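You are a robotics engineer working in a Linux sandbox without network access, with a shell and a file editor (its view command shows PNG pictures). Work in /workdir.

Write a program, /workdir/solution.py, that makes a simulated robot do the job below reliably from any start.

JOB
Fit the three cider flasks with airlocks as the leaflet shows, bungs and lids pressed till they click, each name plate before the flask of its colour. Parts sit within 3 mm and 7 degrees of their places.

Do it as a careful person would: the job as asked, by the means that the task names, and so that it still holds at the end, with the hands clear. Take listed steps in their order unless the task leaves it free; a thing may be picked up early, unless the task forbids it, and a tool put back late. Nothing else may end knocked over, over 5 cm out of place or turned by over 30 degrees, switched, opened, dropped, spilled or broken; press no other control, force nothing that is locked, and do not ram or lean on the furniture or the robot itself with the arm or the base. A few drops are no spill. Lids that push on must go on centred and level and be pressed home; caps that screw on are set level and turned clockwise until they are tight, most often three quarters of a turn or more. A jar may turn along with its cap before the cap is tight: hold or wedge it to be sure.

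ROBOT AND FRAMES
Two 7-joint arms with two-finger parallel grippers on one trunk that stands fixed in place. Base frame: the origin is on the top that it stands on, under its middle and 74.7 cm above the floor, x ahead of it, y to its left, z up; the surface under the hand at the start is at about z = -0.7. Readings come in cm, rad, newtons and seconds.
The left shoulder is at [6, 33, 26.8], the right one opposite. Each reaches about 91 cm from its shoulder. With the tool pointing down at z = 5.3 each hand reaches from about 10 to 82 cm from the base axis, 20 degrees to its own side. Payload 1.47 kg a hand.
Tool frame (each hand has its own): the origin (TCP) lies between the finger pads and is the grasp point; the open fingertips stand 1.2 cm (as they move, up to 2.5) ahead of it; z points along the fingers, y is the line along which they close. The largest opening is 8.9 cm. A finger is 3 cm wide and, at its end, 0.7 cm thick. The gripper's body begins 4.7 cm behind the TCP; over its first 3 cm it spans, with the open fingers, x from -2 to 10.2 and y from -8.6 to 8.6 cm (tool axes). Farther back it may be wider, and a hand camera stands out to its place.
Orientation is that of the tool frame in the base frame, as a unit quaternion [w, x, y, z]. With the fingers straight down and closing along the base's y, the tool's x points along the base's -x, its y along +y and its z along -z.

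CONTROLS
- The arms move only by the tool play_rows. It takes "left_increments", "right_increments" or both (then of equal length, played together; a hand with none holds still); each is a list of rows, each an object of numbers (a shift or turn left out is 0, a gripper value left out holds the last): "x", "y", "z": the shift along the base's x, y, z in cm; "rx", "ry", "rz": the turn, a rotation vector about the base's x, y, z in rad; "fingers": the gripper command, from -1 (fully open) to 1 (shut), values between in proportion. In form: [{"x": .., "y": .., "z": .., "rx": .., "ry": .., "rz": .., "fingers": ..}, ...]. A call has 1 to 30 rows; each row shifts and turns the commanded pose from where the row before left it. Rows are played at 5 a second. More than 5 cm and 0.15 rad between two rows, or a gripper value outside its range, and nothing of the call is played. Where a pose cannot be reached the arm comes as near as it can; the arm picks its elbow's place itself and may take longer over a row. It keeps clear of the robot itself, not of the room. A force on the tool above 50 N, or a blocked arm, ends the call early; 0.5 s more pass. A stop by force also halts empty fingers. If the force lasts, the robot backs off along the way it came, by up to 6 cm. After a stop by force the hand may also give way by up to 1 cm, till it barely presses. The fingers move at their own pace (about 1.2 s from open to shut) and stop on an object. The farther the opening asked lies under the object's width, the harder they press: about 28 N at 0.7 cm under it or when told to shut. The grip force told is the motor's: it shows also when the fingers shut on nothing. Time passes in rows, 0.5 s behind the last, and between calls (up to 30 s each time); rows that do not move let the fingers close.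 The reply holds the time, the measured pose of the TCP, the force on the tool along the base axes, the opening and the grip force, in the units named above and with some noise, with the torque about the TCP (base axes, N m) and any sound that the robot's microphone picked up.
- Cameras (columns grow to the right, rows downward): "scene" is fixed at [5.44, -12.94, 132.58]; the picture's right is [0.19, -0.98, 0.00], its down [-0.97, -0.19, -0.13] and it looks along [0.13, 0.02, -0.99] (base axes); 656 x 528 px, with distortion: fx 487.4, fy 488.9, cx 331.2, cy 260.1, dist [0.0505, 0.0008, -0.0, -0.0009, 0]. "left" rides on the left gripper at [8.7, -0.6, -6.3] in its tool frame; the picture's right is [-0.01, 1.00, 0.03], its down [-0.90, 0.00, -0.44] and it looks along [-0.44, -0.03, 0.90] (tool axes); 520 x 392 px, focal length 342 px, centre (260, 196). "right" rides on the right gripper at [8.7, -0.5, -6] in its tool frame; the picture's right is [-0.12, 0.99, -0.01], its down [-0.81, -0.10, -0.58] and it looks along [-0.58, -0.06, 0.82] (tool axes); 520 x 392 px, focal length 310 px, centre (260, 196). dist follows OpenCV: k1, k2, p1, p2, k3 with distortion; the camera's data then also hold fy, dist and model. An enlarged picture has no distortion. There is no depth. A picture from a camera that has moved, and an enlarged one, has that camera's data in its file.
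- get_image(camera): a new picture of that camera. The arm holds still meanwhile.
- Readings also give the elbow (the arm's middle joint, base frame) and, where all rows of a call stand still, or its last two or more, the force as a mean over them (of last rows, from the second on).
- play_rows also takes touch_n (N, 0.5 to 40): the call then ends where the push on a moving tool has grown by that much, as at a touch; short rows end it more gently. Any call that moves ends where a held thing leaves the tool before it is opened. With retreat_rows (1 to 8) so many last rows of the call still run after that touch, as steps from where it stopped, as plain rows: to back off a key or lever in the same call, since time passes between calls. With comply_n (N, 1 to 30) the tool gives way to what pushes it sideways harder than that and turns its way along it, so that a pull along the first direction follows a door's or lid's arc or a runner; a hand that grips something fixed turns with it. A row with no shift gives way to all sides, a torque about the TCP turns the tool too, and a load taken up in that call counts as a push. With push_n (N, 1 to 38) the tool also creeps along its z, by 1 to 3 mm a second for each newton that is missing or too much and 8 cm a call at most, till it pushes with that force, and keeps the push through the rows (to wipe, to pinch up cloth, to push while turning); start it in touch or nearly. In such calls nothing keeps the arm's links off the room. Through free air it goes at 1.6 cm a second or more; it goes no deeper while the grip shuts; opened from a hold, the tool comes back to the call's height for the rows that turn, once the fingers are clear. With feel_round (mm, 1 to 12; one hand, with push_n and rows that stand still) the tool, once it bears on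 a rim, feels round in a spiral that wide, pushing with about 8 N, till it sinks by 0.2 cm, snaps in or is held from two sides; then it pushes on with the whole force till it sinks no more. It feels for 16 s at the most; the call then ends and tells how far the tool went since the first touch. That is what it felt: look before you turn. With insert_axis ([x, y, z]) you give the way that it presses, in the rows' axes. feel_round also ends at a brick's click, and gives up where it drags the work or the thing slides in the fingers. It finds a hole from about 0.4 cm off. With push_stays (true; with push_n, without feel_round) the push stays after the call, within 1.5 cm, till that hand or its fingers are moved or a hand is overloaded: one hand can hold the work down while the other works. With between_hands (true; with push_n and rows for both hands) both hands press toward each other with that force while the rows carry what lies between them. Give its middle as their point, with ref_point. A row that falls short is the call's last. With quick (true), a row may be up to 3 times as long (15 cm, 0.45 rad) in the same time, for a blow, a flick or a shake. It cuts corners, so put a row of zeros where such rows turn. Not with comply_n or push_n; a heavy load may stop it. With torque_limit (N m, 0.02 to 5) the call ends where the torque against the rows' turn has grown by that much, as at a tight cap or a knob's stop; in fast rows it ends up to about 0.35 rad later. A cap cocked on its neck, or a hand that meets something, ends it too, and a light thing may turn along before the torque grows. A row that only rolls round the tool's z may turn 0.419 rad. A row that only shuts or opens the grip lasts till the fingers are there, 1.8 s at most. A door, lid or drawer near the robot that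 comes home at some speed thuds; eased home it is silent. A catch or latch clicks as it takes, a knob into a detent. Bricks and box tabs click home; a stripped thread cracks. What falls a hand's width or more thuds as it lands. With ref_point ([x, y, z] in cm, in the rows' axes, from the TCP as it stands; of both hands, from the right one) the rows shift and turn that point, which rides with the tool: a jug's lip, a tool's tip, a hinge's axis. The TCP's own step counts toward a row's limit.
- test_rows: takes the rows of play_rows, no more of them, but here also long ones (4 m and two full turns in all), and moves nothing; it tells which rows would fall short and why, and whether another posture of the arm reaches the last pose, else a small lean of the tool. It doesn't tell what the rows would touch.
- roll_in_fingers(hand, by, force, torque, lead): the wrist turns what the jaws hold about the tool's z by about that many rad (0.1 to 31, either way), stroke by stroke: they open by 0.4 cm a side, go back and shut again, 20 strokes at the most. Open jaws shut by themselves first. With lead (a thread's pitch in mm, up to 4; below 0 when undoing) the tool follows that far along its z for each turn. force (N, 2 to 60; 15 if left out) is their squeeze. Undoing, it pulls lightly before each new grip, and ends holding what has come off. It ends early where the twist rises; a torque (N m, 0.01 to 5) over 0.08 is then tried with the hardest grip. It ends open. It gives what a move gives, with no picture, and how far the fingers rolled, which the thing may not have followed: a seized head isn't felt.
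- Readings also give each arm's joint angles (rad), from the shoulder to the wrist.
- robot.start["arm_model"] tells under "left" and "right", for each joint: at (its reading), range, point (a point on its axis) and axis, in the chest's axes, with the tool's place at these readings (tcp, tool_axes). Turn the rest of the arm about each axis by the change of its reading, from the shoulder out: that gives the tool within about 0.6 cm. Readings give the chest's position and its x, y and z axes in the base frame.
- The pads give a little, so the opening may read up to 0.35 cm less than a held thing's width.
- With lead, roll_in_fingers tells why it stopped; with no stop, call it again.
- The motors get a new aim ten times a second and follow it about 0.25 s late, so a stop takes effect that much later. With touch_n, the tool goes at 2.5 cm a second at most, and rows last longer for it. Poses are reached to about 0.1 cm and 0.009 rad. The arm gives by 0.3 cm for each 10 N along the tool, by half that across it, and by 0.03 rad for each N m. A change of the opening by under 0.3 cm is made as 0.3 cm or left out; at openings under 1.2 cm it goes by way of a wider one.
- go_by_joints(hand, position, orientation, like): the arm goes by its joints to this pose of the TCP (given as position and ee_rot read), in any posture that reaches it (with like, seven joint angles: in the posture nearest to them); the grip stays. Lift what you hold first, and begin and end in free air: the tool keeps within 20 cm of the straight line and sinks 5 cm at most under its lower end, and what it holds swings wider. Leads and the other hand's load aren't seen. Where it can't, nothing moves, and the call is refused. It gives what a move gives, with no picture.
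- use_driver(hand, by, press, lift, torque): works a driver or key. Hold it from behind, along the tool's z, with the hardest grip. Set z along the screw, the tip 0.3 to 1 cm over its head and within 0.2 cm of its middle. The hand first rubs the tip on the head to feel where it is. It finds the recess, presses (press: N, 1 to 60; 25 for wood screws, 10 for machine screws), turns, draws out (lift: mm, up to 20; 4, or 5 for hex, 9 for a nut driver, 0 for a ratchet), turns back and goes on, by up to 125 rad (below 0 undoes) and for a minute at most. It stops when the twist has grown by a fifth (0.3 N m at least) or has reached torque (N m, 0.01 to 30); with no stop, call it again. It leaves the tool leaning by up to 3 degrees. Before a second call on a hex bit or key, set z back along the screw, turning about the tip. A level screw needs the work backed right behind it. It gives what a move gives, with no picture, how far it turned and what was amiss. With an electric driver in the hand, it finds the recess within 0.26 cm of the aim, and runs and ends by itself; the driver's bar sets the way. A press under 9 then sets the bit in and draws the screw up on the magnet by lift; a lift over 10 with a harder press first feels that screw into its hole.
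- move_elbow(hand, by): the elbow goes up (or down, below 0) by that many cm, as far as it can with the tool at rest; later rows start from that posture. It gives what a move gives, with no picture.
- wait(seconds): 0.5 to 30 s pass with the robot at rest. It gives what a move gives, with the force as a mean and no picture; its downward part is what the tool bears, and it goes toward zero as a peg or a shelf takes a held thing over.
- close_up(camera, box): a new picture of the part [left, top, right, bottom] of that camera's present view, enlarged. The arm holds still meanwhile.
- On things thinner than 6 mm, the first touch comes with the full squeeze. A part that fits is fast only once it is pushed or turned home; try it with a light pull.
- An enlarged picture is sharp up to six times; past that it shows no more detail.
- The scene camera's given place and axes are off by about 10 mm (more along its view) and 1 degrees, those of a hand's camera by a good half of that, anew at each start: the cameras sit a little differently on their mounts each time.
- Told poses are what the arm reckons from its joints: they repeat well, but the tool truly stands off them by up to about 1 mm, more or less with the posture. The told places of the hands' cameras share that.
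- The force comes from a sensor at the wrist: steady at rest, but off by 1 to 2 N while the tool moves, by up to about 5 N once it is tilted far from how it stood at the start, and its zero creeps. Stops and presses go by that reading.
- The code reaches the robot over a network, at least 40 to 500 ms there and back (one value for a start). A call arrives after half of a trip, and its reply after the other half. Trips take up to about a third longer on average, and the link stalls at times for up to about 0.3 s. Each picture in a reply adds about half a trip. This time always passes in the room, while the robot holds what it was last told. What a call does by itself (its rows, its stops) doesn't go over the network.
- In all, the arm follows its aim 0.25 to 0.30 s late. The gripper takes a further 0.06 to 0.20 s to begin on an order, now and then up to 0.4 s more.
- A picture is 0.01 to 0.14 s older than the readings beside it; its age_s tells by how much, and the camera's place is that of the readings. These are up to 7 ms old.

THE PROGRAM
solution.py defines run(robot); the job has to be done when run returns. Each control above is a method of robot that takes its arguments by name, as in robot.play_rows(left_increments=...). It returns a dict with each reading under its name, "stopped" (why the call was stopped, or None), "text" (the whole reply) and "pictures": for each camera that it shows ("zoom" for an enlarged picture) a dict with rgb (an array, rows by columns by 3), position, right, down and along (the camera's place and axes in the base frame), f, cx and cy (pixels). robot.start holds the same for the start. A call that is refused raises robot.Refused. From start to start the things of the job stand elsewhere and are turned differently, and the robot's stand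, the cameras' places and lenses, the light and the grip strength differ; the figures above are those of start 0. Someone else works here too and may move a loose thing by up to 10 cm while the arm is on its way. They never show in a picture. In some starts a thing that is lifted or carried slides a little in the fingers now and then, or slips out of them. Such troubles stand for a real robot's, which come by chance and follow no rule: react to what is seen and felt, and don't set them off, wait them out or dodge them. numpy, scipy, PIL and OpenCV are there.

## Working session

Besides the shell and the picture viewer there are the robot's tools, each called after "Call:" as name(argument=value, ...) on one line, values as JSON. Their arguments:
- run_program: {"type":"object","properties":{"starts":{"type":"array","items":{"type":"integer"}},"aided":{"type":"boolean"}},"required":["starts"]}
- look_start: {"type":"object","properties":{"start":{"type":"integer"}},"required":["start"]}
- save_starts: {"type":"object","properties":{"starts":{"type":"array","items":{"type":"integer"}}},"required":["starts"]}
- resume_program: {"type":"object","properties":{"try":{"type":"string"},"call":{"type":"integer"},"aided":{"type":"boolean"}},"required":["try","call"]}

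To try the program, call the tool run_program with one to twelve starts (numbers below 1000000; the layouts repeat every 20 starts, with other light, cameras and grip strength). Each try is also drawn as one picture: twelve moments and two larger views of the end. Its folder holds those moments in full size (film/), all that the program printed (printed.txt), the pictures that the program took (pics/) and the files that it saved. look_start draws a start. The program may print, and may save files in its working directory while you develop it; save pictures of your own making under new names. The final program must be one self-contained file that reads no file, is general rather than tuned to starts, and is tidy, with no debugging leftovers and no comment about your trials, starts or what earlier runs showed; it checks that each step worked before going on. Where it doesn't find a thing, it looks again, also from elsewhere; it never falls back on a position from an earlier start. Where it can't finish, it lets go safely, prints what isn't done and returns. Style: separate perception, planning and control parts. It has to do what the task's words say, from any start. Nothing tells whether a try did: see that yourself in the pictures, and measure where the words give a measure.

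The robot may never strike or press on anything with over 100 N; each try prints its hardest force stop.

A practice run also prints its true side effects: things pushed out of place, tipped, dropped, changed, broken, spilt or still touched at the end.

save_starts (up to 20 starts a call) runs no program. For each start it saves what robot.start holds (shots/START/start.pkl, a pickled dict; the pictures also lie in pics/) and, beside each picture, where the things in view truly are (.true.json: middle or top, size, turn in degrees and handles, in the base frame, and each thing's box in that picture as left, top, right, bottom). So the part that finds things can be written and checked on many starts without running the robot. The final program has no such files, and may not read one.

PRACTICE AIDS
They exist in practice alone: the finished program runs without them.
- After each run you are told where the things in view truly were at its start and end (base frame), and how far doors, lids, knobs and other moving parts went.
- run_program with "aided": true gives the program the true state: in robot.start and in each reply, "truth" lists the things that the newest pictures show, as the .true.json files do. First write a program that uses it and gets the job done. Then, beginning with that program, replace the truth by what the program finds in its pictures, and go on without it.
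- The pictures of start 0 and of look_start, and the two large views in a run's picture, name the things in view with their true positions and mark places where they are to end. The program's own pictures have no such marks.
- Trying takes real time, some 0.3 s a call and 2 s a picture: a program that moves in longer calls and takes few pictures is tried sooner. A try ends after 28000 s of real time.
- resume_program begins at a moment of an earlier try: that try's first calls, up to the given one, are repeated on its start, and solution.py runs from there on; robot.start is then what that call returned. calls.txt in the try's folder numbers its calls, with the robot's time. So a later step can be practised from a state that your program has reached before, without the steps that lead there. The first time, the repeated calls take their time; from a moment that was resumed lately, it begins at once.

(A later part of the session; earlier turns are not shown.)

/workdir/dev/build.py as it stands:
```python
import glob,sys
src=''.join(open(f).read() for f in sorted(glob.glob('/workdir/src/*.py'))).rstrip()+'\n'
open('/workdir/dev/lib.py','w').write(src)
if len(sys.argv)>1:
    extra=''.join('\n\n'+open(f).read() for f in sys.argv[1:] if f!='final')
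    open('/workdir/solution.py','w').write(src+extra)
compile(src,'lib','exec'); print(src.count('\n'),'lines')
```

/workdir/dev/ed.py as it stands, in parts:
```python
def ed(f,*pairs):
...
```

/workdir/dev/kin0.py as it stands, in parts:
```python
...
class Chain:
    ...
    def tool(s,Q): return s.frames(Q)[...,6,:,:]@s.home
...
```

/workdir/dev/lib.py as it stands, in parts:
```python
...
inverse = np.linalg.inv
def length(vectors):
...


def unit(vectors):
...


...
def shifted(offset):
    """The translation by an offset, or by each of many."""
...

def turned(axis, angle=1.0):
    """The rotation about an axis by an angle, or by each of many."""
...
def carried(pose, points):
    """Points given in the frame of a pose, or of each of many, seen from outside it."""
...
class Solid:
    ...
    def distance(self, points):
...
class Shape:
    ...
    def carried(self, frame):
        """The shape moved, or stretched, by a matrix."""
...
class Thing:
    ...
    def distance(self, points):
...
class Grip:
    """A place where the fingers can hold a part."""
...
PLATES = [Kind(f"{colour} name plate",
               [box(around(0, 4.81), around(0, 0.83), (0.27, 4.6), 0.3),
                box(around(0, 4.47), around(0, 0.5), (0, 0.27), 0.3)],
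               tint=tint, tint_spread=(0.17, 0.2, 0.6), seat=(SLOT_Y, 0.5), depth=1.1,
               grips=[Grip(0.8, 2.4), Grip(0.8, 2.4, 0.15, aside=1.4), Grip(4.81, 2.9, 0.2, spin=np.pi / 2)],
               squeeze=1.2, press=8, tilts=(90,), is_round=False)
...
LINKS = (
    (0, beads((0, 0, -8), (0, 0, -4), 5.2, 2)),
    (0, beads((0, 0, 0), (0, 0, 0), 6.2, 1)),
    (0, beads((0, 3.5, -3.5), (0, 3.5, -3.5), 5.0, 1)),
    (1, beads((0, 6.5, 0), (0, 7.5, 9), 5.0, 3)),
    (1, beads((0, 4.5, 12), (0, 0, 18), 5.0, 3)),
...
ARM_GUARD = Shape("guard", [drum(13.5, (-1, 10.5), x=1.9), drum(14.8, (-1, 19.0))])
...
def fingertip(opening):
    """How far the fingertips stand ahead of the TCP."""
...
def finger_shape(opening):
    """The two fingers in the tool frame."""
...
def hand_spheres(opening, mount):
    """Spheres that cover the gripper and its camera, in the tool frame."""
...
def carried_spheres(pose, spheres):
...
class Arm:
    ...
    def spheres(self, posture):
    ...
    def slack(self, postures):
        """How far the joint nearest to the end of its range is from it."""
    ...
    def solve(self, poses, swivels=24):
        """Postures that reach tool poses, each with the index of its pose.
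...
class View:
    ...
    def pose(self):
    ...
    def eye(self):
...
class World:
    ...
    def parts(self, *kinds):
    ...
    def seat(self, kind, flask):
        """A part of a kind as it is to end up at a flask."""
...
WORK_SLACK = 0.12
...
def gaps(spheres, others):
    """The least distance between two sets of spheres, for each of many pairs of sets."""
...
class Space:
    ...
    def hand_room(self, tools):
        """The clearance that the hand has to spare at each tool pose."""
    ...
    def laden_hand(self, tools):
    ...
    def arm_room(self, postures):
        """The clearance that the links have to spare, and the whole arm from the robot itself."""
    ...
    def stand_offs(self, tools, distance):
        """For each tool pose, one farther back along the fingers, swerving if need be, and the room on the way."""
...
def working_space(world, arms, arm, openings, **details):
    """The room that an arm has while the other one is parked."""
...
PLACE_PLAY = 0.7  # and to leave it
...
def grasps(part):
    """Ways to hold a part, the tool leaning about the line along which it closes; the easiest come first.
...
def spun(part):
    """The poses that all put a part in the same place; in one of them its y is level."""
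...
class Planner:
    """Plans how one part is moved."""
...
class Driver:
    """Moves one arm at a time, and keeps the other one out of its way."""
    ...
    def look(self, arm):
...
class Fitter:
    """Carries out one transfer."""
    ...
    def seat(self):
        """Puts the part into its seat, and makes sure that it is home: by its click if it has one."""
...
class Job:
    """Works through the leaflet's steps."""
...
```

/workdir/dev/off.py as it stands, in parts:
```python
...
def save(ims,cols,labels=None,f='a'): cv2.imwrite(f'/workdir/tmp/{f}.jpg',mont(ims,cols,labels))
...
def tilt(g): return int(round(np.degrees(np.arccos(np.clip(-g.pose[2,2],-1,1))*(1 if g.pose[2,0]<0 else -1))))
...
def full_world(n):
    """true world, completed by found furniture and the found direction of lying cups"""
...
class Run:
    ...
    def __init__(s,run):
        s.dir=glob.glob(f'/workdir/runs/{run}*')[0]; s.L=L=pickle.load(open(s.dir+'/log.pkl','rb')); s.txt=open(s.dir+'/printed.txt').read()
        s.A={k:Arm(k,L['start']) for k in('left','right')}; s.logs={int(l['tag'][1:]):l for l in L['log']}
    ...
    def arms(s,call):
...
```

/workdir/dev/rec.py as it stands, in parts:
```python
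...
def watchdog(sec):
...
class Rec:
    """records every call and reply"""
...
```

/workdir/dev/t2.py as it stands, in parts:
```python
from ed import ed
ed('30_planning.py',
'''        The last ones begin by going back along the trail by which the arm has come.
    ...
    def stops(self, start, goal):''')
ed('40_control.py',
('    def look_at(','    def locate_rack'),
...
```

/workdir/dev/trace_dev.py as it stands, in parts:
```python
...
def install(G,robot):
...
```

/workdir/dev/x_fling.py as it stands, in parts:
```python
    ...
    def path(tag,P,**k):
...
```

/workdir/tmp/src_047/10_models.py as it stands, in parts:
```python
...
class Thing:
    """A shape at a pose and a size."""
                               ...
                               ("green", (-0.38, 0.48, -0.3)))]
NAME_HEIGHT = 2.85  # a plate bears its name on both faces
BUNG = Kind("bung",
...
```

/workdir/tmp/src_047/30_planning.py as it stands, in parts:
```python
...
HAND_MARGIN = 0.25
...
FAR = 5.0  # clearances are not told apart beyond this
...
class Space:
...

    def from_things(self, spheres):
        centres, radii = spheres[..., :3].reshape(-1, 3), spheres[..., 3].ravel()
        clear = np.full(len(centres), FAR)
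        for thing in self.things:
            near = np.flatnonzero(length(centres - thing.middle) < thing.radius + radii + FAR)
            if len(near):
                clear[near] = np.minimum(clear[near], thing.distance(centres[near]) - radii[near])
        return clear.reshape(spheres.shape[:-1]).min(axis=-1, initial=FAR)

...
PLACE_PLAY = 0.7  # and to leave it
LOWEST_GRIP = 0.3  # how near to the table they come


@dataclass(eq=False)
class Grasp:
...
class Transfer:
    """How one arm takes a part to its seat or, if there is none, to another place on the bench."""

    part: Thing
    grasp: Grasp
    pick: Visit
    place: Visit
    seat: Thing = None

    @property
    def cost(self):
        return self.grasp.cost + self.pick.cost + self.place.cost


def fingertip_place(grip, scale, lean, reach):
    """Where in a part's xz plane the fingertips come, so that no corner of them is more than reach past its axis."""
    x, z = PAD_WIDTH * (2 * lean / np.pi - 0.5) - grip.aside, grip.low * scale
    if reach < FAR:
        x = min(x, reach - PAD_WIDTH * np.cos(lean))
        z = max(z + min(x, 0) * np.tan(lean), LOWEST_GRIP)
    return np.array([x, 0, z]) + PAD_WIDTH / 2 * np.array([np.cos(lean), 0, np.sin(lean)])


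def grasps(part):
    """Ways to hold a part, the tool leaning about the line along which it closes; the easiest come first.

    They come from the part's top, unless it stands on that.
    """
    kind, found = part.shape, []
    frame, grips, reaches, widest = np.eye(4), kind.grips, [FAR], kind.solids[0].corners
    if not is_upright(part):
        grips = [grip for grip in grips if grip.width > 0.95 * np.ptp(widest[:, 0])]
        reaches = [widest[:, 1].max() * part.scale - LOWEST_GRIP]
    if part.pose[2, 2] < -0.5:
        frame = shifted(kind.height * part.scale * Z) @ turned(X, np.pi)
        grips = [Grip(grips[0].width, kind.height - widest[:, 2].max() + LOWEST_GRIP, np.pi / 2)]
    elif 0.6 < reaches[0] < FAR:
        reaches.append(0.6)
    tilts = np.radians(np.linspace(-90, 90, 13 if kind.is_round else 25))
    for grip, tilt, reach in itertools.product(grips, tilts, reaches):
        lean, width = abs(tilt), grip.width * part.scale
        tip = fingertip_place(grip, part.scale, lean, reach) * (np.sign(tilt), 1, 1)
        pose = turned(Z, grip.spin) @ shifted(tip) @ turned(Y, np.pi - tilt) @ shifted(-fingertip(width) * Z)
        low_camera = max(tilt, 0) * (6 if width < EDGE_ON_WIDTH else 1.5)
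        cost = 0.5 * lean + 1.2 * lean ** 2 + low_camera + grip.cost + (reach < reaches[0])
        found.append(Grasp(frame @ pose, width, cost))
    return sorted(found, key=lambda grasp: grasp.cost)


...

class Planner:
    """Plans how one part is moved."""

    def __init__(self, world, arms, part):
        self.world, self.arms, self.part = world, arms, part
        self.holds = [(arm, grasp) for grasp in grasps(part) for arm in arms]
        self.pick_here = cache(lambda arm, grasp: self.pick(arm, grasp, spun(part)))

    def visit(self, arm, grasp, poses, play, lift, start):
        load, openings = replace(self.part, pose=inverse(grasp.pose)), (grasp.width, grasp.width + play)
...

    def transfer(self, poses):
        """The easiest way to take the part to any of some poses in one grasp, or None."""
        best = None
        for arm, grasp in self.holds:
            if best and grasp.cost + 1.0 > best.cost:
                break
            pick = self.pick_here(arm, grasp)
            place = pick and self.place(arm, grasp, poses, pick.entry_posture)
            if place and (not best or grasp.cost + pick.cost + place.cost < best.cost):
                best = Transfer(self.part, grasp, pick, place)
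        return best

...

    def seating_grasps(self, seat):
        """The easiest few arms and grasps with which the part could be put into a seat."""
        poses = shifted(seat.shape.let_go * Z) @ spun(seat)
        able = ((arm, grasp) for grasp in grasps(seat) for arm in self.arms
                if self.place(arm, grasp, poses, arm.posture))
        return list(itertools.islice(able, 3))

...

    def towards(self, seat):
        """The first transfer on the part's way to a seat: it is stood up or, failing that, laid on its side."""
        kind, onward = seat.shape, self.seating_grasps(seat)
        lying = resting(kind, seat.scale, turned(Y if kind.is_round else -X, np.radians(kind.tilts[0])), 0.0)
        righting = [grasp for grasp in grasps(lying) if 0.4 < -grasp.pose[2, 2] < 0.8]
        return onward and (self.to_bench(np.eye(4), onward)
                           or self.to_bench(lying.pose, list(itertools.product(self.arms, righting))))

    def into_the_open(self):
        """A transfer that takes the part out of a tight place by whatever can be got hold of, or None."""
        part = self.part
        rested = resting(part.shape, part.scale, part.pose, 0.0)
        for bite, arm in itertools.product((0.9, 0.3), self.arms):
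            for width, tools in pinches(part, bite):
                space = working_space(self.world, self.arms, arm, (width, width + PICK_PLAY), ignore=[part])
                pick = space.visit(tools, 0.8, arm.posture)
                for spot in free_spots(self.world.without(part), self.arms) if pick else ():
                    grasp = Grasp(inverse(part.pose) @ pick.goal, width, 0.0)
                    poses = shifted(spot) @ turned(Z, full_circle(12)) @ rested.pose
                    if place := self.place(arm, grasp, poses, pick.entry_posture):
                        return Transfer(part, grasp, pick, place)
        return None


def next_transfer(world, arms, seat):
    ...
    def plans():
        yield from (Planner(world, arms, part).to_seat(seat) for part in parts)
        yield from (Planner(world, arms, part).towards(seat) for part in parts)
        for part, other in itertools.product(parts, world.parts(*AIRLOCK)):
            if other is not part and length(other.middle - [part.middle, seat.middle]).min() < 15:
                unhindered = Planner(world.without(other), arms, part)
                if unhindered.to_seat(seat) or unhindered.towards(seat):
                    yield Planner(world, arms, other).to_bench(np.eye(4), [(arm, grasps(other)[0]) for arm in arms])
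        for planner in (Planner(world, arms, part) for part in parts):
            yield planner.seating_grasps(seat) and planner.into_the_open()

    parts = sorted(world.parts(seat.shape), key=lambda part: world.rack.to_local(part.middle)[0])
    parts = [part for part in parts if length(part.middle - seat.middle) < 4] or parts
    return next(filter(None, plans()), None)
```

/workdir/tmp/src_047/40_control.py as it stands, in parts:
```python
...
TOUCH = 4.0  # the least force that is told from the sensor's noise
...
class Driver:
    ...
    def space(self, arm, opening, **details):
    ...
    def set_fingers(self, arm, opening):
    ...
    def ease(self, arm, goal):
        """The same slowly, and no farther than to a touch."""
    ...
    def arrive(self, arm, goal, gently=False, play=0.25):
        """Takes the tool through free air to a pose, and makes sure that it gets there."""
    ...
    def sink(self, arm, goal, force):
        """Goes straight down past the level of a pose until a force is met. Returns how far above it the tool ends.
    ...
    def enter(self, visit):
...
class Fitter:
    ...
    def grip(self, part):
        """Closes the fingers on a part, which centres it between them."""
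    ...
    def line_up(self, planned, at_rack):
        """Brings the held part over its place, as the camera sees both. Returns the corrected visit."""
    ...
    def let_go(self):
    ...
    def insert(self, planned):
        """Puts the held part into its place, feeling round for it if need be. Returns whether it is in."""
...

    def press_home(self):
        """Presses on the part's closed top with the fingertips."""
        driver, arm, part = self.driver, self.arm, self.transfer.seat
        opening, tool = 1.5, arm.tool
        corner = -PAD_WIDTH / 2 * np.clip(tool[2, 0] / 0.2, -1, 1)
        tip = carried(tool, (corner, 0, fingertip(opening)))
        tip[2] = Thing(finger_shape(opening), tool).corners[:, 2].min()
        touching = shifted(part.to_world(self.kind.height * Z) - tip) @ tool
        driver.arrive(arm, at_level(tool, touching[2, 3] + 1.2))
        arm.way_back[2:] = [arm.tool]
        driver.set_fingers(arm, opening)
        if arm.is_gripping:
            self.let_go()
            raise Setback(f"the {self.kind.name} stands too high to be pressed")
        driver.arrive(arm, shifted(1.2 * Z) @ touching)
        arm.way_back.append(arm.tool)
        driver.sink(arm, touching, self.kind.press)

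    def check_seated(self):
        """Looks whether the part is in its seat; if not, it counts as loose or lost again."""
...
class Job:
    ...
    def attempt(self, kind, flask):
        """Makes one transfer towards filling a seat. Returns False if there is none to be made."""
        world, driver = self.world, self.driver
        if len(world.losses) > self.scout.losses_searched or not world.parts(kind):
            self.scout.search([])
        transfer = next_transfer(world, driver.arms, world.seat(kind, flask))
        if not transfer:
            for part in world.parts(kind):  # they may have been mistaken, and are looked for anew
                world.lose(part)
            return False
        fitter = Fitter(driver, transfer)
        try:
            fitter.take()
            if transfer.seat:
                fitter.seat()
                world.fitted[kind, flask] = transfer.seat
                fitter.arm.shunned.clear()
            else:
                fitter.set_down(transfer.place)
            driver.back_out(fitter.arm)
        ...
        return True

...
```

```bash
cd /workdir/dev; cat > l5.py <<'EOF'
from off import *
w,A,V=full_world(5); arms=list(A.values()); K=PLATES[1]; seat=w.seat(K,1); part=w.parts(K)[0]
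def blame(sp,tool):
    h=carried_spheres(tool,sp.hand); o=[]
    for t in sp.things:
        d=t.distance(h[:,:3])-h[:,3]
        if d.min()<0.6: o.append(f'{t.shape.name[:5]} {d.min():.2f}#{d.argmin()}')
    return ' '.join(o)
for aside,low in ((2.9,2.4),(3.6,1.5)):
    K.grips=[Grip(0.8,low,aside=aside)]
    P=Planner(w,arms,part)
    for off in (1.8,):
        poses=shifted(-off*seat.pose[:3,0]+K.depth*seat.scale*Z)@spun(seat)
        for g in sorted(grasps(part),key=tilt)[::2]:
            sp=working_space(w,arms,arms[0],(g.width,g.width+PLACE_PLAY),ignore=[part])
            T=poses@g.pose; T=T[np.argmax(T[:,1,3])]
            print(aside,off,tilt(g),T[:3,3],blame(sp,T))
print(np.c_[np.arange(54),hand_spheres(0.8,arms[0].mount)[:54]][[0,4,5,9,10,11,12,13,14,15,16,17,18,19,20,21,44,45,46,47,48,49,50]])
EOF
timeout 560 python l5.py
```

```text
2.9 1.8 -90 [ 13.72 -25.11   4.96] rack -1.77#48 airlo -0.01#47 guard 0.25#54
2.9 1.8 -75 [ 13.73 -25.08   5.55] rack -0.93#92 guard 0.07#59
2.9 1.8 -60 [ 13.71 -25.19   5.99] rack -0.62#92 guard -0.08#59
2.9 1.8 -45 [ 13.69 -25.38   6.26] rack 0.00#92 guard -0.17#59
2.9 1.8 -30 [ 13.65 -25.62   6.33] guard -1.80#50
2.9 1.8 -15 [ 13.62 -25.86   6.2 ] foot  -0.21#50 guard -2.71#50
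2.9 1.8 0 [ 13.21 -28.91   5.89] rack -0.71#70 foot  -1.10#42 guard -3.60#42
2.9 1.8 15 [ 13.62 -25.86   6.2 ] guard -0.02#76
2.9 1.8 30 [ 13.65 -25.62   6.33] guard -0.16#76
2.9 1.8 45 [ 13.69 -25.38   6.26] rack 0.00#70 guard -0.17#76
2.9 1.8 60 [ 13.71 -25.19   5.99] rack -1.96#50 guard -0.08#76
2.9 1.8 75 [ 13.73 -25.08   5.55] rack -1.40#50 guard 0.07#76
2.9 1.8 90 [ 13.72 -25.11   4.96] rack -1.37#51 airlo -0.01#47 guard 0.25#81
3.6 1.8 -90 [ 13.82 -24.42   4.03] rack -2.70#48 airlo -0.74#47
3.6 1.8 -75 [ 13.82 -24.39   4.62] rack -1.23#92
3.6 1.8 -60 [ 13.81 -24.49   5.06] rack -0.98#92 guard 0.53#59
3.6 1.8 -45 [ 13.78 -24.69   5.33] rack -0.45#92 guard 0.44#59
3.6 1.8 -30 [ 13.75 -24.93   5.4 ] rack 0.38#92 guard -1.44#50
3.6 1.8 -15 [ 13.72 -25.16   5.28] foot  -0.11#50 guard -2.61#50
3.6 1.8 0 [ 13.21 -28.91   4.96] rack -0.71#70 foot  -1.10#42 guard -3.60#42
3.6 1.8 15 [ 13.72 -25.16   5.28] guard 0.59#76
3.6 1.8 30 [ 13.75 -24.93   5.4 ] rack 0.38#70 guard 0.45#76
3.6 1.8 45 [ 13.78 -24.69   5.33] rack -0.45#70 guard 0.44#76
3.6 1.8 60 [ 13.81 -24.49   5.06] rack -2.89#50 guard 0.53#76
3.6 1.8 75 [ 13.82 -24.39   4.62] rack -1.53#53
3.6 1.8 90 [ 13.82 -24.42   4.03] rack -1.28#70 airlo -0.74#47
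[[  0.    -1.2    0.75   2.13   0.37]
 [  4.    -1.2    0.75  -1.72   0.37]
 [  5.     1.2    0.75   2.13   0.37]
 [  9.     1.2    0.75  -1.72   0.37]
 [ 10.     0.     0.75   2.13   0.37]
 [ 11.     0.     1.1    0.98   0.7 ]
 [ 12.     0.     1.1   -0.02   0.7 ]
 [ 13.     0.     1.1   -1.02   0.7 ]
 [ 14.     0.     1.5   -2.12   0.9 ]
 [ 15.     0.     3.    -3.62   0.9 ]
 [ 16.     0.     5.37  -4.79   0.8 ]
 [ 17.     0.     4.75  -6.23   0.8 ]
 [ 18.     0.     4.12  -7.66   0.8 ]
 [ 19.     0.     3.5   -9.1    0.8 ]
 [ 20.     0.     2.6   -7.2    2.6 ]
 [ 21.     0.     2.6   -9.5    2.6 ]
 [ 44.     0.     0.    -7.     2.5 ]
 [ 45.     0.     0.   -11.5    4.2 ]
 [ 46.     0.     0.   -14.25   4.2 ]
 [ 47.     0.     0.   -17.     4.2 ]
 [ 48.    -3.7    0.    -9.5    2.1 ]
 [ 49.    -3.7    0.   -10.3    2.1 ]
 [ 50.     9.72  -0.57  -7.81   2.5 ]]
```

```bash
cd /workdir/dev; cat > l5.py <<'EOF'
from off import *
w,A,V=full_world(5); arms=list(A.values()); K=PLATES[1]; seat=w.seat(K,1); part=w.parts(K)[0]
def blame(sp,h):
    o=[]
    for t in sp.things:
        d=t.distance(h[:,:3])-h[:,3]
        if d.min()<0.6: o.append(f'{t.shape.name[:5]} {d.min():.2f}#{d.argmin()}')
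    return ' '.join(o)
joints = np.concatenate([[joint] * len(row) for joint, row in LINKS])
for aside,low in ((3.6,1.5),):
    K.grips=[Grip(0.8,low,aside=aside)]
    P=Planner(w,arms,part)
    for off in (1.8,):
        poses=shifted(-off*seat.pose[:3,0]+K.depth*seat.scale*Z)@spun(seat)
        for g in sorted(grasps(part),key=tilt)[13:18]:
          for a in arms:
            sp=working_space(w,arms,a,(g.width,g.width+PLACE_PLAY),ignore=[part],load=replace(part,pose=inverse(g.pose)))
            T=poses@g.pose; T=T[np.argmax(T[:,1,3])]; ab=shifted(2.4*Z)@T; lk,room=sp.stand_offs(ab[None],7.1)
            Q,_=a.solve(T[None],16); Q=Q[a.slack(Q)>WORK_SLACK]
            print(a.side,tilt(g),'hand',sp.hand_room(np.array([T,ab,lk[0]])),'look',room,blame(sp,sp.laden_hand(ab)),len(Q),len(Q) and sp.arm_room(Q).max().round(2),'robot gap',gaps(carried_spheres(np.array([T,ab,lk[0]]),sp.hand),sp.robot),'pick',bool(P.pick_here(a,g)))
EOF
timeout 560 python l5.py
```

```text
left 8 hand [-0.66 -0.66  2.29] look [-1.7] guard -1.91#112 7 -2.38 robot gap [ 0.96  0.07 -1.02] pick False
right 8 hand [-0.66 -0.66  2.29] look [-1.7] guard -1.91#112 9 -0.17 robot gap [17.86 17.74 20.09] pick True
left 15 hand [0.34 0.34 2.09] look [-1.61] guard -1.91#112 15 0.34 robot gap [3.14 1.81 1.13] pick False
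right 15 hand [0.34 0.34 2.09] look [-1.61] guard -1.91#112 14 0.81 robot gap [17.63 17.36 19.14] pick False
left 23 hand [0.25 0.25 0.81] look [-1.52] guard -1.91#112 18 1.31 robot gap [4.29 2.99 3.34] pick False
right 23 hand [0.25 0.25 0.81] look [-1.52] guard -1.91#112 12 1.31 robot gap [17.66 17.21 18.26] pick False
left 30 hand [ 0.13  0.2  -0.28] look [-1.44] guard -1.91#112 16 1.31 robot gap [5.54 4.33 5.62] pick False
right 30 hand [ 0.13  0.2  -0.28] look [-1.44] guard -1.91#112 13 1.31 robot gap [17.93 17.3  17.65] pick False
left 38 hand [-0.32  0.18 -0.88] look [-1.35] rack 0.56#70 guard -1.91#112 39 1.31 robot gap [6.86 5.67 7.91] pick False
right 38 hand [-0.32  0.18 -0.88] look [-1.35] rack 0.56#70 guard -1.91#112 19 1.31 robot gap [16.82 17.16 17.37] pick False
```

```bash
cd /workdir/dev; cat > l5.py <<'EOF'
from off import *
w,A,V=full_world(5); arms=list(A.values()); K=PLATES[1]; seat=w.seat(K,1); part=w.parts(K)[0]
plate=replace(seat,pose=seat.pose@shifted(seat.scale*np.array([-1.75,0,K.depth])))
way=(seat.middle-plate.middle)*(1,1,0); yaws=np.arange(0,360,15); tilts=np.arange(-40,41,10); rolls=np.array([-20,-10,0,10,20])
R0=seat.pose.copy(); R0[:3,3]=0
att=(R0@turned(Z,np.radians(yaws))[:,None,None]@turned(X,np.radians(rolls))[None,None]@turned(Y,np.radians(180-tilts))[None,:,None]).reshape(-1,4,4)
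idx=np.array(list(itertools.product(yaws,tilts,rolls)))
c=finger_shape(0).corners; tips=carried(att,c[c[:,2]>fingertip(0)-.1])
fm=tips[np.arange(len(tips)),np.argmax(tips@way,axis=1)]; hgt=fm[:,2]-tips[...,2].min(1)+.4; fm[:,2]=tips[...,2].min(1)-.4
heel=plate.pose[:3,3]+unit(way)*((plate.corners-plate.middle)@unit(way)).min()
T=shifted(heel-fm+way+0.2*unit(way))@att
sp=working_space(w,arms,arms[1],0.0,ignore=[part]); H=carried_spheres(T,sp.hand)
def dist(t,H): return (t.distance(H[...,:3].reshape(-1,3)).reshape(H.shape[:2])-H[...,3])
g=np.min([dist(t,H).min(1) for t in sp.things if t.shape is ARM_GUARD],0); r=np.where(H[...,2]>4,dist(w.rack,H),9).min(1)
for i in np.argsort(-np.minimum(g,r))[:40]: print(idx[i],'guard %.2f rack %.2f contact h %.2f'%(g[i],r[i],hgt[i]))
EOF
timeout 560 python l5.py
```

```text
[ 0 40 10] guard 0.51 rack 0.81 contact h 2.36
[ 0 30 10] guard 0.49 rack 1.67 contact h 1.93
[ 0 20  0] guard 0.49 rack 1.25 contact h 1.46
[195 -20  10] guard 0.48 rack 0.58 contact h 1.69
[ 15  20 -10] guard 0.48 rack 0.58 contact h 1.69
[15 40  0] guard 0.48 rack 0.99 contact h 2.39
[15 30  0] guard 0.48 rack 1.26 contact h 1.95
[15 40 10] guard 0.47 rack 1.82 contact h 2.36
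[15 40 20] guard 0.45 rack 2.44 contact h 2.27
[15 30 10] guard 0.45 rack 2.22 contact h 1.93
[ 30  30 -20] guard 0.43 rack 0.78 contact h 2.34
[ 0 30  0] guard 0.51 rack 0.42 contact h 1.95
[210 -40  10] guard 0.42 rack 1.77 contact h 2.61
[ 30  40 -10] guard 0.42 rack 1.77 contact h 2.61
[ 30  40 -20] guard 0.41 rack 1.29 contact h 2.75
[210 -40  20] guard 0.41 rack 0.51 contact h 2.75
[195 -40  10] guard 0.49 rack 0.33 contact h 2.61
[ 15  40 -10] guard 0.49 rack 0.33 contact h 2.61
[ 15  30 -10] guard 0.49 rack 0.28 contact h 2.17
[195 -30  10] guard 0.49 rack 0.28 contact h 2.17
[ 30  20 -20] guard 0.13 rack 0.18 contact h 1.88
[30 40  0] guard 0.10 rack 2.44 contact h 2.39
[ 0 40 20] guard 0.08 rack 2.39 contact h 2.51
[ 0 30 20] guard 0.05 rack 2.46 contact h 2.10
[15 20  0] guard 0.04 rack 1.70 contact h 1.46
[345  40  20] guard -0.01 rack 1.46 contact h 2.75
[345  40  10] guard -0.02 rack 0.47 contact h 2.61
[345  30  20] guard -0.03 rack 1.23 contact h 2.34
[345  30   0] guard -0.03 rack 0.32 contact h 1.95
[345  30  10] guard -0.04 rack 0.79 contact h 2.17
[210 -30  10] guard -0.05 rack 1.16 contact h 2.17
[ 30  30 -10] guard -0.05 rack 1.47 contact h 2.17
[345  20   0] guard -0.06 rack 0.06 contact h 1.46
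[345  20  10] guard -0.17 rack 1.00 contact h 1.69
[  0  20 -10] guard 0.51 rack -0.19 contact h 1.69
[30 40 10] guard -0.22 rack 2.57 contact h 2.36
[180 -40  10] guard -0.32 rack -0.32 contact h 2.36
[ 0 40  0] guard -0.32 rack 0.99 contact h 2.39
[ 0 20 10] guard -0.33 rack 2.23 contact h 1.44
[ 15  10 -10] guard -0.38 rack 0.53 contact h 1.17
```

```bash
cd /workdir/dev; python - <<'EOF'
from ed import ed
ed('10_models.py',
 'NAME_HEIGHT = 2.85', 'END_GRIP = Grip(0.8, 0.45, aside=3.5)  # holds a plate by no more than one end\nNAME_HEIGHT = 2.85')
ed('30_planning.py',
 '''    def from_things(self, spheres):
        centres, radii = spheres[..., :3].reshape(-1, 3), spheres[..., 3].ravel()
        clear = np.full(len(centres), FAR)
        for thing in self.things:
            near = np.flatnonzero(length(centres - thing.middle) < thing.radius + radii + FAR)
''','''    def from_things(self, spheres):
        """The clearance of each set of spheres. The guards don't hold off a load, whose spheres have no size."""
        centres, radii = spheres[..., :3].reshape(-1, 3), spheres[..., 3].ravel()
        clear = np.full(len(centres), FAR)
        for thing in self.things:
            near = np.flatnonzero(length(centres - thing.middle) < thing.radius + radii + FAR)
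            near = near[radii[near] > 0] if thing.shape is ARM_GUARD else near
''',
 '''LOWEST_GRIP = 0.3  # how near to the table they come
''','''LOWEST_GRIP = 0.3  # how near to the table they come
SHORT_OF_SLOT = 1.8  # how far along its slot a plate is left where the hand has no room over it
RUN_UP = 2.2  # how far the fingers then draw back to push it home
''',
 '''    seat: Thing = None

    @property
    def cost''','''    seat: Thing = None
    stops_short: bool = False  # whether the part has to be pushed the rest of the way

    @property
    def cost''',
 '- grip.aside, grip.low * scale','- grip.aside * scale, grip.low * scale',
 'def grasps(part):','def grasps(part, grips=()):',
 'np.eye(4), kind.grips, [FAR]','np.eye(4), grips or kind.grips, [FAR]',
 '''class Planner:
''','''def pushing_stroke(space, tool, seat):
    """Tool poses by which the fingers draw off a plate, get behind it, and push it along into its seat."""
    along = seat.pose[:3, 0] * np.sign(seat.pose[:3, 0] @ (seat.middle - tool[:3, 3]))
    travel = (seat.corners @ along).min() - (Thing(finger_shape(0.0), tool).corners @ along).max() + HAND_MARGIN
    strokes = [shifted(np.outer((-RUN_UP, travel), along) + aside * seat.pose[:3, 1]) @ tool
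               for aside in (0.0, 0.6, -0.6)]
    return shifted(-RUN_UP * along) @ tool, *max(strokes, key=lambda stroke: space.hand_room(stroke).min(initial=0))


class Planner:
''',
 '''    def transfer(self, poses):''','''    def transfer(self, poses, holds=()):''',
 '''        for arm, grasp in self.holds:
            if best''','''        for arm, grasp in holds or self.holds:
            if best''',
 'def seating_grasps(self, seat):','def seating_grasps(self, seat, grips=()):',
 'for grasp in grasps(seat) for arm in self.arms','for grasp in grasps(seat, grips) for arm in self.arms',
 'def towards(self, seat):','def towards(self, seat, grips=()):',
 'seat.shape, self.seating_grasps(seat)','seat.shape, self.seating_grasps(seat, grips)',
 '''    def into_the_open(self):''','''    def short_of(self, seat):
        """The first transfer on a plate's way to a slot that leaves the fingers room only beyond one end, or None."""
        for along in (-SHORT_OF_SLOT, SHORT_OF_SLOT):
            stand = replace(seat, pose=seat.pose @ shifted(seat.scale * (along * X + seat.shape.depth * Z)))
            if holds := self.seating_grasps(stand, [END_GRIP]):
                transfer = self.transfer(spun(stand), holds)
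                return replace(transfer, seat=seat, stops_short=True) if transfer else self.towards(stand, [END_GRIP])
        return None

    def into_the_open(self):''',
 '''        for planner in (Planner(world, arms, part) for part in parts):
            yield planner.seating_grasps(seat) and planner.into_the_open()
''','''        for planner in (Planner(world, arms, part) for part in parts):
            if planner.seating_grasps(seat):
                yield planner.into_the_open()
            elif seat.shape in PLATES:
                yield planner.short_of(seat)
''')
ed('40_control.py',
 '''    def press_home(self):''','''    def slide_in(self):
        """Leaves a plate part way over its slot, into which it tips, and pushes it along till it drops home."""
        driver, arm, place = self.driver, self.arm, self.transfer.place
        driver.enter(place)
        goal = self.line_up(place, at_rack=True).goal
        arm.way_back.append(arm.tool)
        driver.sink(arm, goal, TOUCH)
        self.let_go()
        clear, behind, home = pushing_stroke(driver.space(arm, 0.0), goal, self.transfer.seat)
        with suppress(Setback):
            driver.arrive(arm, clear, gently=True)
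            driver.set_fingers(arm, 0.0)
            driver.arrive(arm, behind, gently=True)
            for _ in range(3):
                driver.ease(arm, home)
                driver.arrive(arm, behind)
        self.check_seated()

    def press_home(self):''',
 '''            if transfer.seat:
                fitter.seat()
''','''            if transfer.seat:
                fitter.slide_in() if transfer.stops_short else fitter.seat()
''')
EOF
cd ..; cat > dev/x_dev.py <<'EOF'
_run = run
def run(robot):
    import sys; sys.path.insert(0,'/workdir/dev')
    from rec import Rec, watchdog
    import trace_dev
    watchdog(2700); out=sys.stdout; sys.stdout=open('trace.txt','w')
    try:
        robot=Rec(robot); trace_dev.install(globals(),robot)
        try: _run(robot)
        finally: robot.save()
    finally:
        sys.stdout.close(); sys.stdout=out
        print(''.join(l for l in open('trace.txt') if l[0].isalpha()),end='')
EOF
cat dev/tr.sh; grep -ln "printed.txt" dev/*.py dev/*.sh; python dev/build.py dev/x_dev.py; cd tmp; timeout 500 python ../dev/dry.py 5 2>&1 | head -40
```

```text
#!/bin/bash
# dev/tr.sh RUN [from-call] [to-call]: compact trace
grep -v "has_stayed True\|joints off\|take_stock views.*doubt \[\] *$\|set_fingers.* 0.[012] *$\|insert True\|# heard.*snap" /workdir/runs/$1*/printed.txt | awk -v a=${2:-0} -v b=${3:-99999} '{ if ($1 ~ /^[0-9]+$/) c=$1; if (c>=a && c<=b) print }' | sed 's/ q\[.*//; s/ losses.*//; s/  */ /g; s/\[(.*array.*//; s/ clicks / c/; s/share /s/; s/like /l/; s/next_transfer ====//; s/ name plate//g; s/\[ /[/g; s/ \]/]/g; s/ side.*\]//; s/; the commanded.*//' | cut -c1-170
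dev/off.py
dev/tr.sh
2566 lines
   4    0 find_rack rack@[ 20.1  -31.66   8.41]/0 
   8    0 look_at [ 20.1  -31.66   8.41] [('left', array([ 30.03, -32.17,  53.16]))] 
  10    0 look_at [ 20.1  -31.66   8.41] [('left', array([ 27.64, -11.16,  48.45]))] 
  12    0 look_at [ 20.1  -31.66   8.41] [('left', array([ 27.66, -11.03,  48.42]))] 
  14    0 look_at [ 20.1  -31.66   8.41] [('left', array([ 17.99, -23.44,  53.18]))] 
  18    0 look_at [ 20.1  -31.66   8.41] [('right', array([ 12.32, -58.3 ,  58.56]))] 
  20    0 look_at [ 20.1  -31.66   8.41] [('right', array([ 28.31, -26.65,  53.18]))] 
  22    0 look_at [ 20.1  -31.66   8.41] [('right', array([ 18.06, -23.4 ,  53.23]))] 
  24    0 look_at [ 20.1  -31.66   8.41] [('right', array([ 18.06, -23.4 ,  53.23]))] 
  24    0 calibrate [ 20.1  -31.66  -0.72] 1.031 0.26 
  24    0 match_plates [red name plate yellow name plate green name plate] 
  24    0 take_stock views 10 missing [] doubt {} 
  27    0 set_fingers 2.00 -> 2.00 0 
  31    0 sink 6.0 -> 0.00 side [-0.02  0.  ] clicks 0 
  33    0 calibrate [ 20.1  -31.66  -0.72] 1.031 0.26 
  33    0 next_transfer ======== right yellow name plate@[ 21.2  -61.     2.28]/0 w0.8 tilt 0->0 seat False (7s)
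  34    0 set_fingers 2.13 -> 2.13 0 
  37    0 follow_up yellow name plate@[ 21.2  -61.     2.28]/0 share 0.00 like 0.00 losses 0 
  39    0 has_stayed True 
  42    0 set_fingers -0.37 -> 0.83 20 
  50    0 find_held moved [0. 0. 0.] 0.0deg 
  52    0 sink 4.0 -> 0.00 side [-0.03 -0.04] clicks 0 
  53    0 set_fingers 1.53 -> 1.53 0 
  56    0 next_transfer ======== left yellow name plate@[41.57 23.96  1.65]/0 w0.8 tilt 23->23 seat True (4s)
  57    0 set_fingers 2.13 -> 2.13 0 
  63    0 follow_up yellow name plate@[41.57 23.96  1.65]/0 share 0.00 like 0.00 losses 0 
  65    0 has_stayed True 
  68    0 set_fingers -0.37 -> 0.83 20 
  76    0 find_held moved [0. 0. 0.] 0.0deg 
  76    0 rack_offset [0. 0. 0.] 
  78    0 sink 4.0 -> 0.00 side [-0.  0.] clicks 0 
  79    0 set_fingers 1.53 -> 1.53 0 
  81    0 set_fingers 0.00 -> 0.00 0 
  91    0 find_seated [0. 0. 0.]/0 
  92    0 next_transfer ======== right red name plate@[ 16.7  -67.7    2.28]/0 w0.8 tilt 38->38 seat True (3s)
  93    0 set_fingers 2.13 -> 2.13 0 
  98    0 follow_up red name plate@[ 16.7  -67.7    2.28]/0 share 0.29 like 0.14 losses 0 
 100    0 has_stayed True 
 103    0 set_fingers -0.37 -> 0.83 20 
 111    0 sink 4.0 -> 0.00 side [ 0. -0.] clicks 0 
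```

```bash
cd /workdir; sed -i 's#/workdir/runs/$1\*/printed.txt#$(ls /workdir/runs/$1*/{printed,trace}.txt 2>/dev/null | tail -1)#' dev/tr.sh; sed -i "s#s.txt=open(s.dir+'/printed.txt').read()#s.txt=open((glob.glob(s.dir+'/trace.txt')+[s.dir+'/printed.txt'])[0]).read()#" dev/off.py
cat > dev/x_short.py <<'EOF'
_fill, _let_go, _ease = Job.fill, Fitter.let_go, Driver.arrive
Job.fill = lambda j, kind, flask: _fill(j, kind, flask) if kind in PLATES and flask == 1 else None
def _lg(f):
    _let_go(f)
    if f.transfer.stops_short: f.driver.look(f.arm)
Fitter.let_go = _lg
EOF
cat dev/x_dev.py >> dev/x_short.py; python dev/build.py dev/x_short.py
```

```text
2566 lines
```

Call:
run_program(starts=[25,45,85], aided=true)

```text
start 25: the program ran to its end; ended at 526 s after 207 calls; force stops 0; side effects: none; picture: runs/048_start25/film.png
truly, at the start (base frame, cm): airlock cup middle [9.1, 0.7, 3.4], turned 140.0 degrees; airlock cup middle [43.5, -27.6, 3.4], turned 90.0 degrees; airlock bell middle [29.0, -51.3, 1.2], turned -41.0 degrees; airlock cup middle [30.3, -4.6, 3.4], turned 132.0 degrees; airlock bell middle [12.2, 11.8, 1.2], turned -62.0 degrees; green name plate middle [12.3, -74.5, 2.3], turned 57.0 degrees; rubber bung middle [39.5, 7.8, 0.9], turned -5.0 degrees; airlock lid middle [37.1, -13.6, 0.6], turned 116.0 degrees; rubber bung middle [33.2, -45.8, 0.9], turned 119.0 degrees; airlock lid middle [38.8, 0.2, 0.6], turned -101.0 degrees; rubber bung middle [47.2, -6.1, 0.9], turned -27.0 degrees; airlock lid middle [39.0, -55.1, 0.6], turned 101.0 degrees; leaflet middle [63.1, 2.9, 12.5], turned -98.0 degrees
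truly, at the end (base frame, cm): airlock cup middle [9.1, 0.7, 3.4], turned 140.0 degrees; airlock bell middle [2.1, -85.4, 1.2], turned 97.0 degrees; red name plate middle [16.7, -67.7, 2.3], turned 58.0 degrees; airlock cup middle [43.5, -27.6, 3.4], turned 90.0 degrees; airlock bell middle [29.0, -51.3, 1.2], turned -41.0 degrees; airlock cup middle [30.3, -4.6, 3.4], turned 132.0 degrees; airlock bell middle [12.2, 11.8, 1.2], turned -62.0 degrees; green name plate middle [12.3, -74.5, 2.3], turned 57.0 degrees; rubber bung middle [39.5, 7.8, 0.9], turned -5.0 degrees; airlock lid middle [37.1, -13.6, 0.6], turned 116.0 degrees; rubber bung middle [33.2, -45.8, 0.9], turned 119.0 degrees; airlock lid middle [38.8, 0.2, 0.6], turned -101.0 degrees; rubber bung middle [47.2, -6.1, 0.9], turned -27.0 degrees; airlock lid middle [39.0, -55.1, 0.6], turned 101.0 degrees
Setback: the yellow name plate is not where it was left.
Not done: the name plate of the left flask, the bung of the left flask, the cup of the left flask, the bell of the left flask, the lid of the left flask, the name plate of the middle flask, the bung of the middle flask, the cup of the middle flask, the bell of the middle flask, the lid of the middle flask, the name plate of the right flask, the bung of the right flask, the cup of the right flask, the bell of the right flask, the lid of the right flask.

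start 45: the program ran to its end; ended at 504 s after 207 calls; force stops 0; side effects: tf plate yellow is still touched; picture: runs/048_start45/film.png
truly, at the start (base frame, cm): airlock cup middle [9.1, 0.7, 3.4], turned 140.0 degrees; red name plate middle [16.7, -67.7, 2.3], turned 58.0 degrees; airlock cup middle [43.5, -27.6, 3.4], turned 90.0 degrees; airlock bell middle [29.0, -51.3, 1.2], turned -41.0 degrees; yellow name plate middle [21.2, -61.0, 2.3], turned 57.0 degrees; airlock cup middle [30.3, -4.6, 3.4], turned 132.0 degrees; airlock bell middle [12.2, 11.8, 1.2], turned -62.0 degrees; green name plate middle [12.3, -74.5, 2.3], turned 57.0 degrees; rubber bung middle [39.5, 7.8, 0.9], turned -5.0 degrees; airlock lid middle [37.1, -13.6, 0.6], turned 116.0 degrees; rubber bung middle [33.2, -45.8, 0.9], turned 119.0 degrees; airlock lid middle [38.8, 0.2, 0.6], turned -101.0 degrees; rubber bung middle [47.2, -6.1, 0.9], turned -27.0 degrees; airlock lid middle [39.0, -55.1, 0.6], turned 101.0 degrees; leaflet middle [63.1, 2.9, 12.5], turned -98.0 degrees
truly, at the end (base frame, cm): airlock cup middle [9.1, 0.7, 3.4], turned 140.0 degrees; airlock bell middle [2.1, -85.4, 1.2], turned 97.0 degrees; red name plate middle [16.7, -67.7, 2.3], turned 58.0 degrees; airlock cup middle [43.5, -27.6, 3.4], turned 90.0 degrees; airlock bell middle [29.0, -51.3, 1.2], turned -41.0 degrees; yellow name plate middle [12.4, 69.3, 59.0], turned -100.0 degrees; airlock cup middle [30.3, -4.6, 3.4], turned 132.0 degrees; airlock bell middle [12.2, 11.8, 1.2], turned -62.0 degrees; green name plate middle [12.3, -74.5, 2.3], turned 57.0 degrees; rubber bung middle [39.5, 7.8, 0.9], turned -5.0 degrees; airlock lid middle [37.1, -13.6,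 0.6], turned 116.0 degrees; rubber bung middle [33.2, -45.8, 0.9], turned 119.0 degrees; airlock lid middle [38.8, 0.2, 0.6], turned -101.0 degrees; rubber bung middle [47.2, -6.1, 0.9], turned -27.0 degrees; airlock lid middle [39.0, -55.1, 0.6], turned 101.0 degrees
Setback: the yellow name plate is not where it was left.
Not done: the name plate of the left flask, the bung of the left flask, the cup of the left flask, the bell of the left flask, the lid of the left flask, the name plate of the middle flask, the bung of the middle flask, the cup of the middle flask, the bell of the middle flask, the lid of the middle flask, the name plate of the right flask, the bung of the right flask, the cup of the right flask, the bell of the right flask, the lid of the right flask.

start 85: the program ran to its end; ended at 580 s after 212 calls; force stops 0; side effects: tf plate yellow is still touched; picture: runs/048_start85/film.png
truly, at the start (base frame, cm): airlock cup middle [9.1, 0.7, 3.4], turned 140.0 degrees; red name plate middle [16.7, -67.7, 2.3], turned 58.0 degrees; airlock cup middle [43.5, -27.6, 3.4], turned 90.0 degrees; airlock bell middle [29.0, -51.3, 1.2], turned -41.0 degrees; airlock cup middle [30.3, -4.6, 3.4], turned 132.0 degrees; airlock bell middle [12.2, 11.8, 1.2], turned -62.0 degrees; green name plate middle [12.3, -74.5, 2.3], turned 57.0 degrees; rubber bung middle [39.5, 7.8, 0.9], turned -5.0 degrees; airlock lid middle [37.1, -13.6, 0.6], turned 116.0 degrees; rubber bung middle [33.2, -45.8, 0.9], turned 119.0 degrees; airlock lid middle [38.8, 0.2, 0.6], turned -101.0 degrees; rubber bung middle [47.2, -6.1, 0.9], turned -27.0 degrees; airlock lid middle [39.0, -55.1, 0.6], turned 101.0 degrees; leaflet middle [63.1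, 2.9, 12.5], turned -98.0 degrees; airlock rest middle [23.6, 1.7, 0.8], turned -100.0 degrees
truly, at the end (base frame, cm): airlock cup middle [9.1, 0.7, 3.4], turned 140.0 degrees; airlock bell middle [2.1, -85.4, 1.2], turned 97.0 degrees; red name plate middle [16.7, -67.7, 2.3], turned 58.0 degrees; airlock cup middle [43.5, -27.6, 3.4], turned 90.0 degrees; airlock bell middle [29.0, -51.3, 1.2], turned -41.0 degrees; yellow name plate middle [12.6, 70.0, 60.3], turned -100.0 degrees; airlock cup middle [30.3, -4.6, 3.4], turned 132.0 degrees; airlock bell middle [12.2, 11.8, 1.2], turned -62.0 degrees; green name plate middle [12.3, -74.5, 2.3], turned 57.0 degrees; rubber bung middle [39.5, 7.8, 0.9], turned -5.0 degrees; airlock lid middle [37.1, -13.6, 0.6], turned 116.0 degrees; rubber bung middle [33.2, -45.8, 0.9], turned 119.0 degrees; airlock lid middle [38.8, 0.2, 0.6], turned -101.0 degrees; rubber bung middle [47.2, -6.1, 0.9], turned -27.0 degrees; airlock lid middle [39.0, -55.1, 0.6], turned 101.0 degrees
Setback: the yellow name plate is not where it was left.
Not done: the name plate of the left flask, the bung of the left flask, the cup of the left flask, the bell of the left flask, the lid of the left flask, the name plate of the middle flask, the bung of the middle flask, the cup of the middle flask, the bell of the middle flask, the lid of the middle flask, the name plate of the right flask, the bung of the right flask, the cup of the right flask, the bell of the right flask, the lid of the right flask.
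```

```bash
cd /workdir/dev; for r in 25 45 85; do echo == $r; ./tr.sh 048_start$r 40 135 | grep -v "look_at\|take_stock"; done; cat cc.py
```

```text
== 25
 43 114 set_fingers -0.37 -> 0.84 28.1 
 51 131 find_held moved [0. 0. 0.] 0.0deg err[-0.11 0.01 0.56]/0 
 53 135 sink 4.0 -> 0.50 c0 
 54 136 sink 4.0 -> 0.50 c0 
 55 137 sink 4.0 -> 0.50 c0 
 59 143 ==== left yellow@[41.54 23.93 1.7]/0 w0.8 tilt 23->23 seat True (4s)
 66 162 follow_up yellow@[41.44 23.99 1.7]/0 err[-0.06 0.09 0.]/0 s1.00 l0.26
 71 170 set_fingers -0.37 -> 0.84 27.9 
 79 184 find_held moved [0. 0. 0.] 0.0deg err[-0.23 -2.23 -1.46]/70 
 79 184 rack_offset [0.08 -0.15 0.] 
 81 186 sink 4.0 -> 1.74 c0 
 85 191 set_fingers 0.00 -> 0.84 27.2 
 95 203 rack_offset [0.05 -0.08 0.] 
 95 203 find_seated NoneNoneNone 
Setback: the yellow is not where it was left.
== 45
 42 128 set_fingers -0.38 -> 0.83 28.0 
 50 148 find_held moved [0. 0. 0.] 0.0deg err[0. 0.06 -0.]/0 
 52 153 sink 4.0 -> -0.04 c0 
 56 161 ==== left yellow@[41.74 23.8 1.72]/0 w0.8 tilt 23->23 seat True (4s)
 63 181 follow_up yellow@[41.85 23.9 1.72]/0 err[0.15 0.1 0.02]/0 s1.00 l0.39
 68 191 set_fingers -0.38 -> 0.83 27.9 
 76 206 find_held moved [0. 0. 0.] 0.0deg err[-0.28 -2.15 -1.56]/71 
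 76 206 rack_offset [-0.02 -0. 0.] 
 78 210 sink 4.0 -> 2.17 c0 
 82 216 set_fingers 0.00 -> 0.83 27.5 
 92 230 rack_offset [0.03 -0.05 0.] 
 92 230 find_seated NoneNoneNone 
Setback: the yellow is not where it was left.
== 85
 43 124 set_fingers -0.38 -> 0.84 27.9 
 51 142 find_held moved [0. 0. 0.] 0.0deg err[-0.07 0.15 -0.11]/0 
 53 147 sink 4.0 -> -0.04 c0 
 57 154 ==== left yellow@[41.63 23.89 1.72]/0 w0.8 tilt 23->23 seat True (4s)
 64 173 follow_up yellow@[41.69 23.83 1.72]/0 err[-0.01 -0.07 0.02]/0 s1.00 l0.44
 69 182 set_fingers -0.38 -> 0.84 27.5 
 78 198 find_held moved [0. 0. 0.] 0.0deg err[-0.32 -1.99 -1.51]/70 
 78 198 rack_offset [-0.03 0.02 0.] 
 80 201 sink 4.0 -> 2.09 c0 
 84 207 set_fingers 0.00 -> 0.84 27.7 
 94 221 rack_offset [-0.08 -0.01 0.] 
 94 221 find_seated NoneNoneNone 
Setback: the yellow is not where it was left.
 # refused go_by_joints it found no way there; nothing moved
 # refused go_by_joints it found no way there; nothing moved
from off import *
R=Run(sys.argv[1]); C=R.L['calls']
args=list(map(int,sys.argv[2:]))
for a,b in zip(args[::2],args[1::2]):
  for j in range(a-1,b):
    n,k,r=C[j]
    if not isinstance(r,dict): continue
    h='left' if ('left_increments' in k or k.get('hand')=='left' or k.get('camera')=='left') else 'right'
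    if h+'_position' not in r: print(j+1,n); continue
    p=np.array(r[h+'_position'])
    T={t['name'].split()[-1]:t for t in r.get('truth') or [] if length((t['centre']-p)[:2])<3.5 and t['centre'][2]>12}
    rows=k.get(h+'_increments')
    s=''
    if rows: s=str([round(sum(x.get(key,0) for x in rows),2) for key in 'xyz'])+f' n{len(rows)} t{k.get("touch_n")}'
    print(j+1,n[:4],h[0],s,p,'F',r[h+'_force'],'w',r[h+'_gripper_width'],r.get('heard') or '',' '.join(f"{a}{t['centre']}/{t['tilt']}" for a,t in T.items()))
  print()
```

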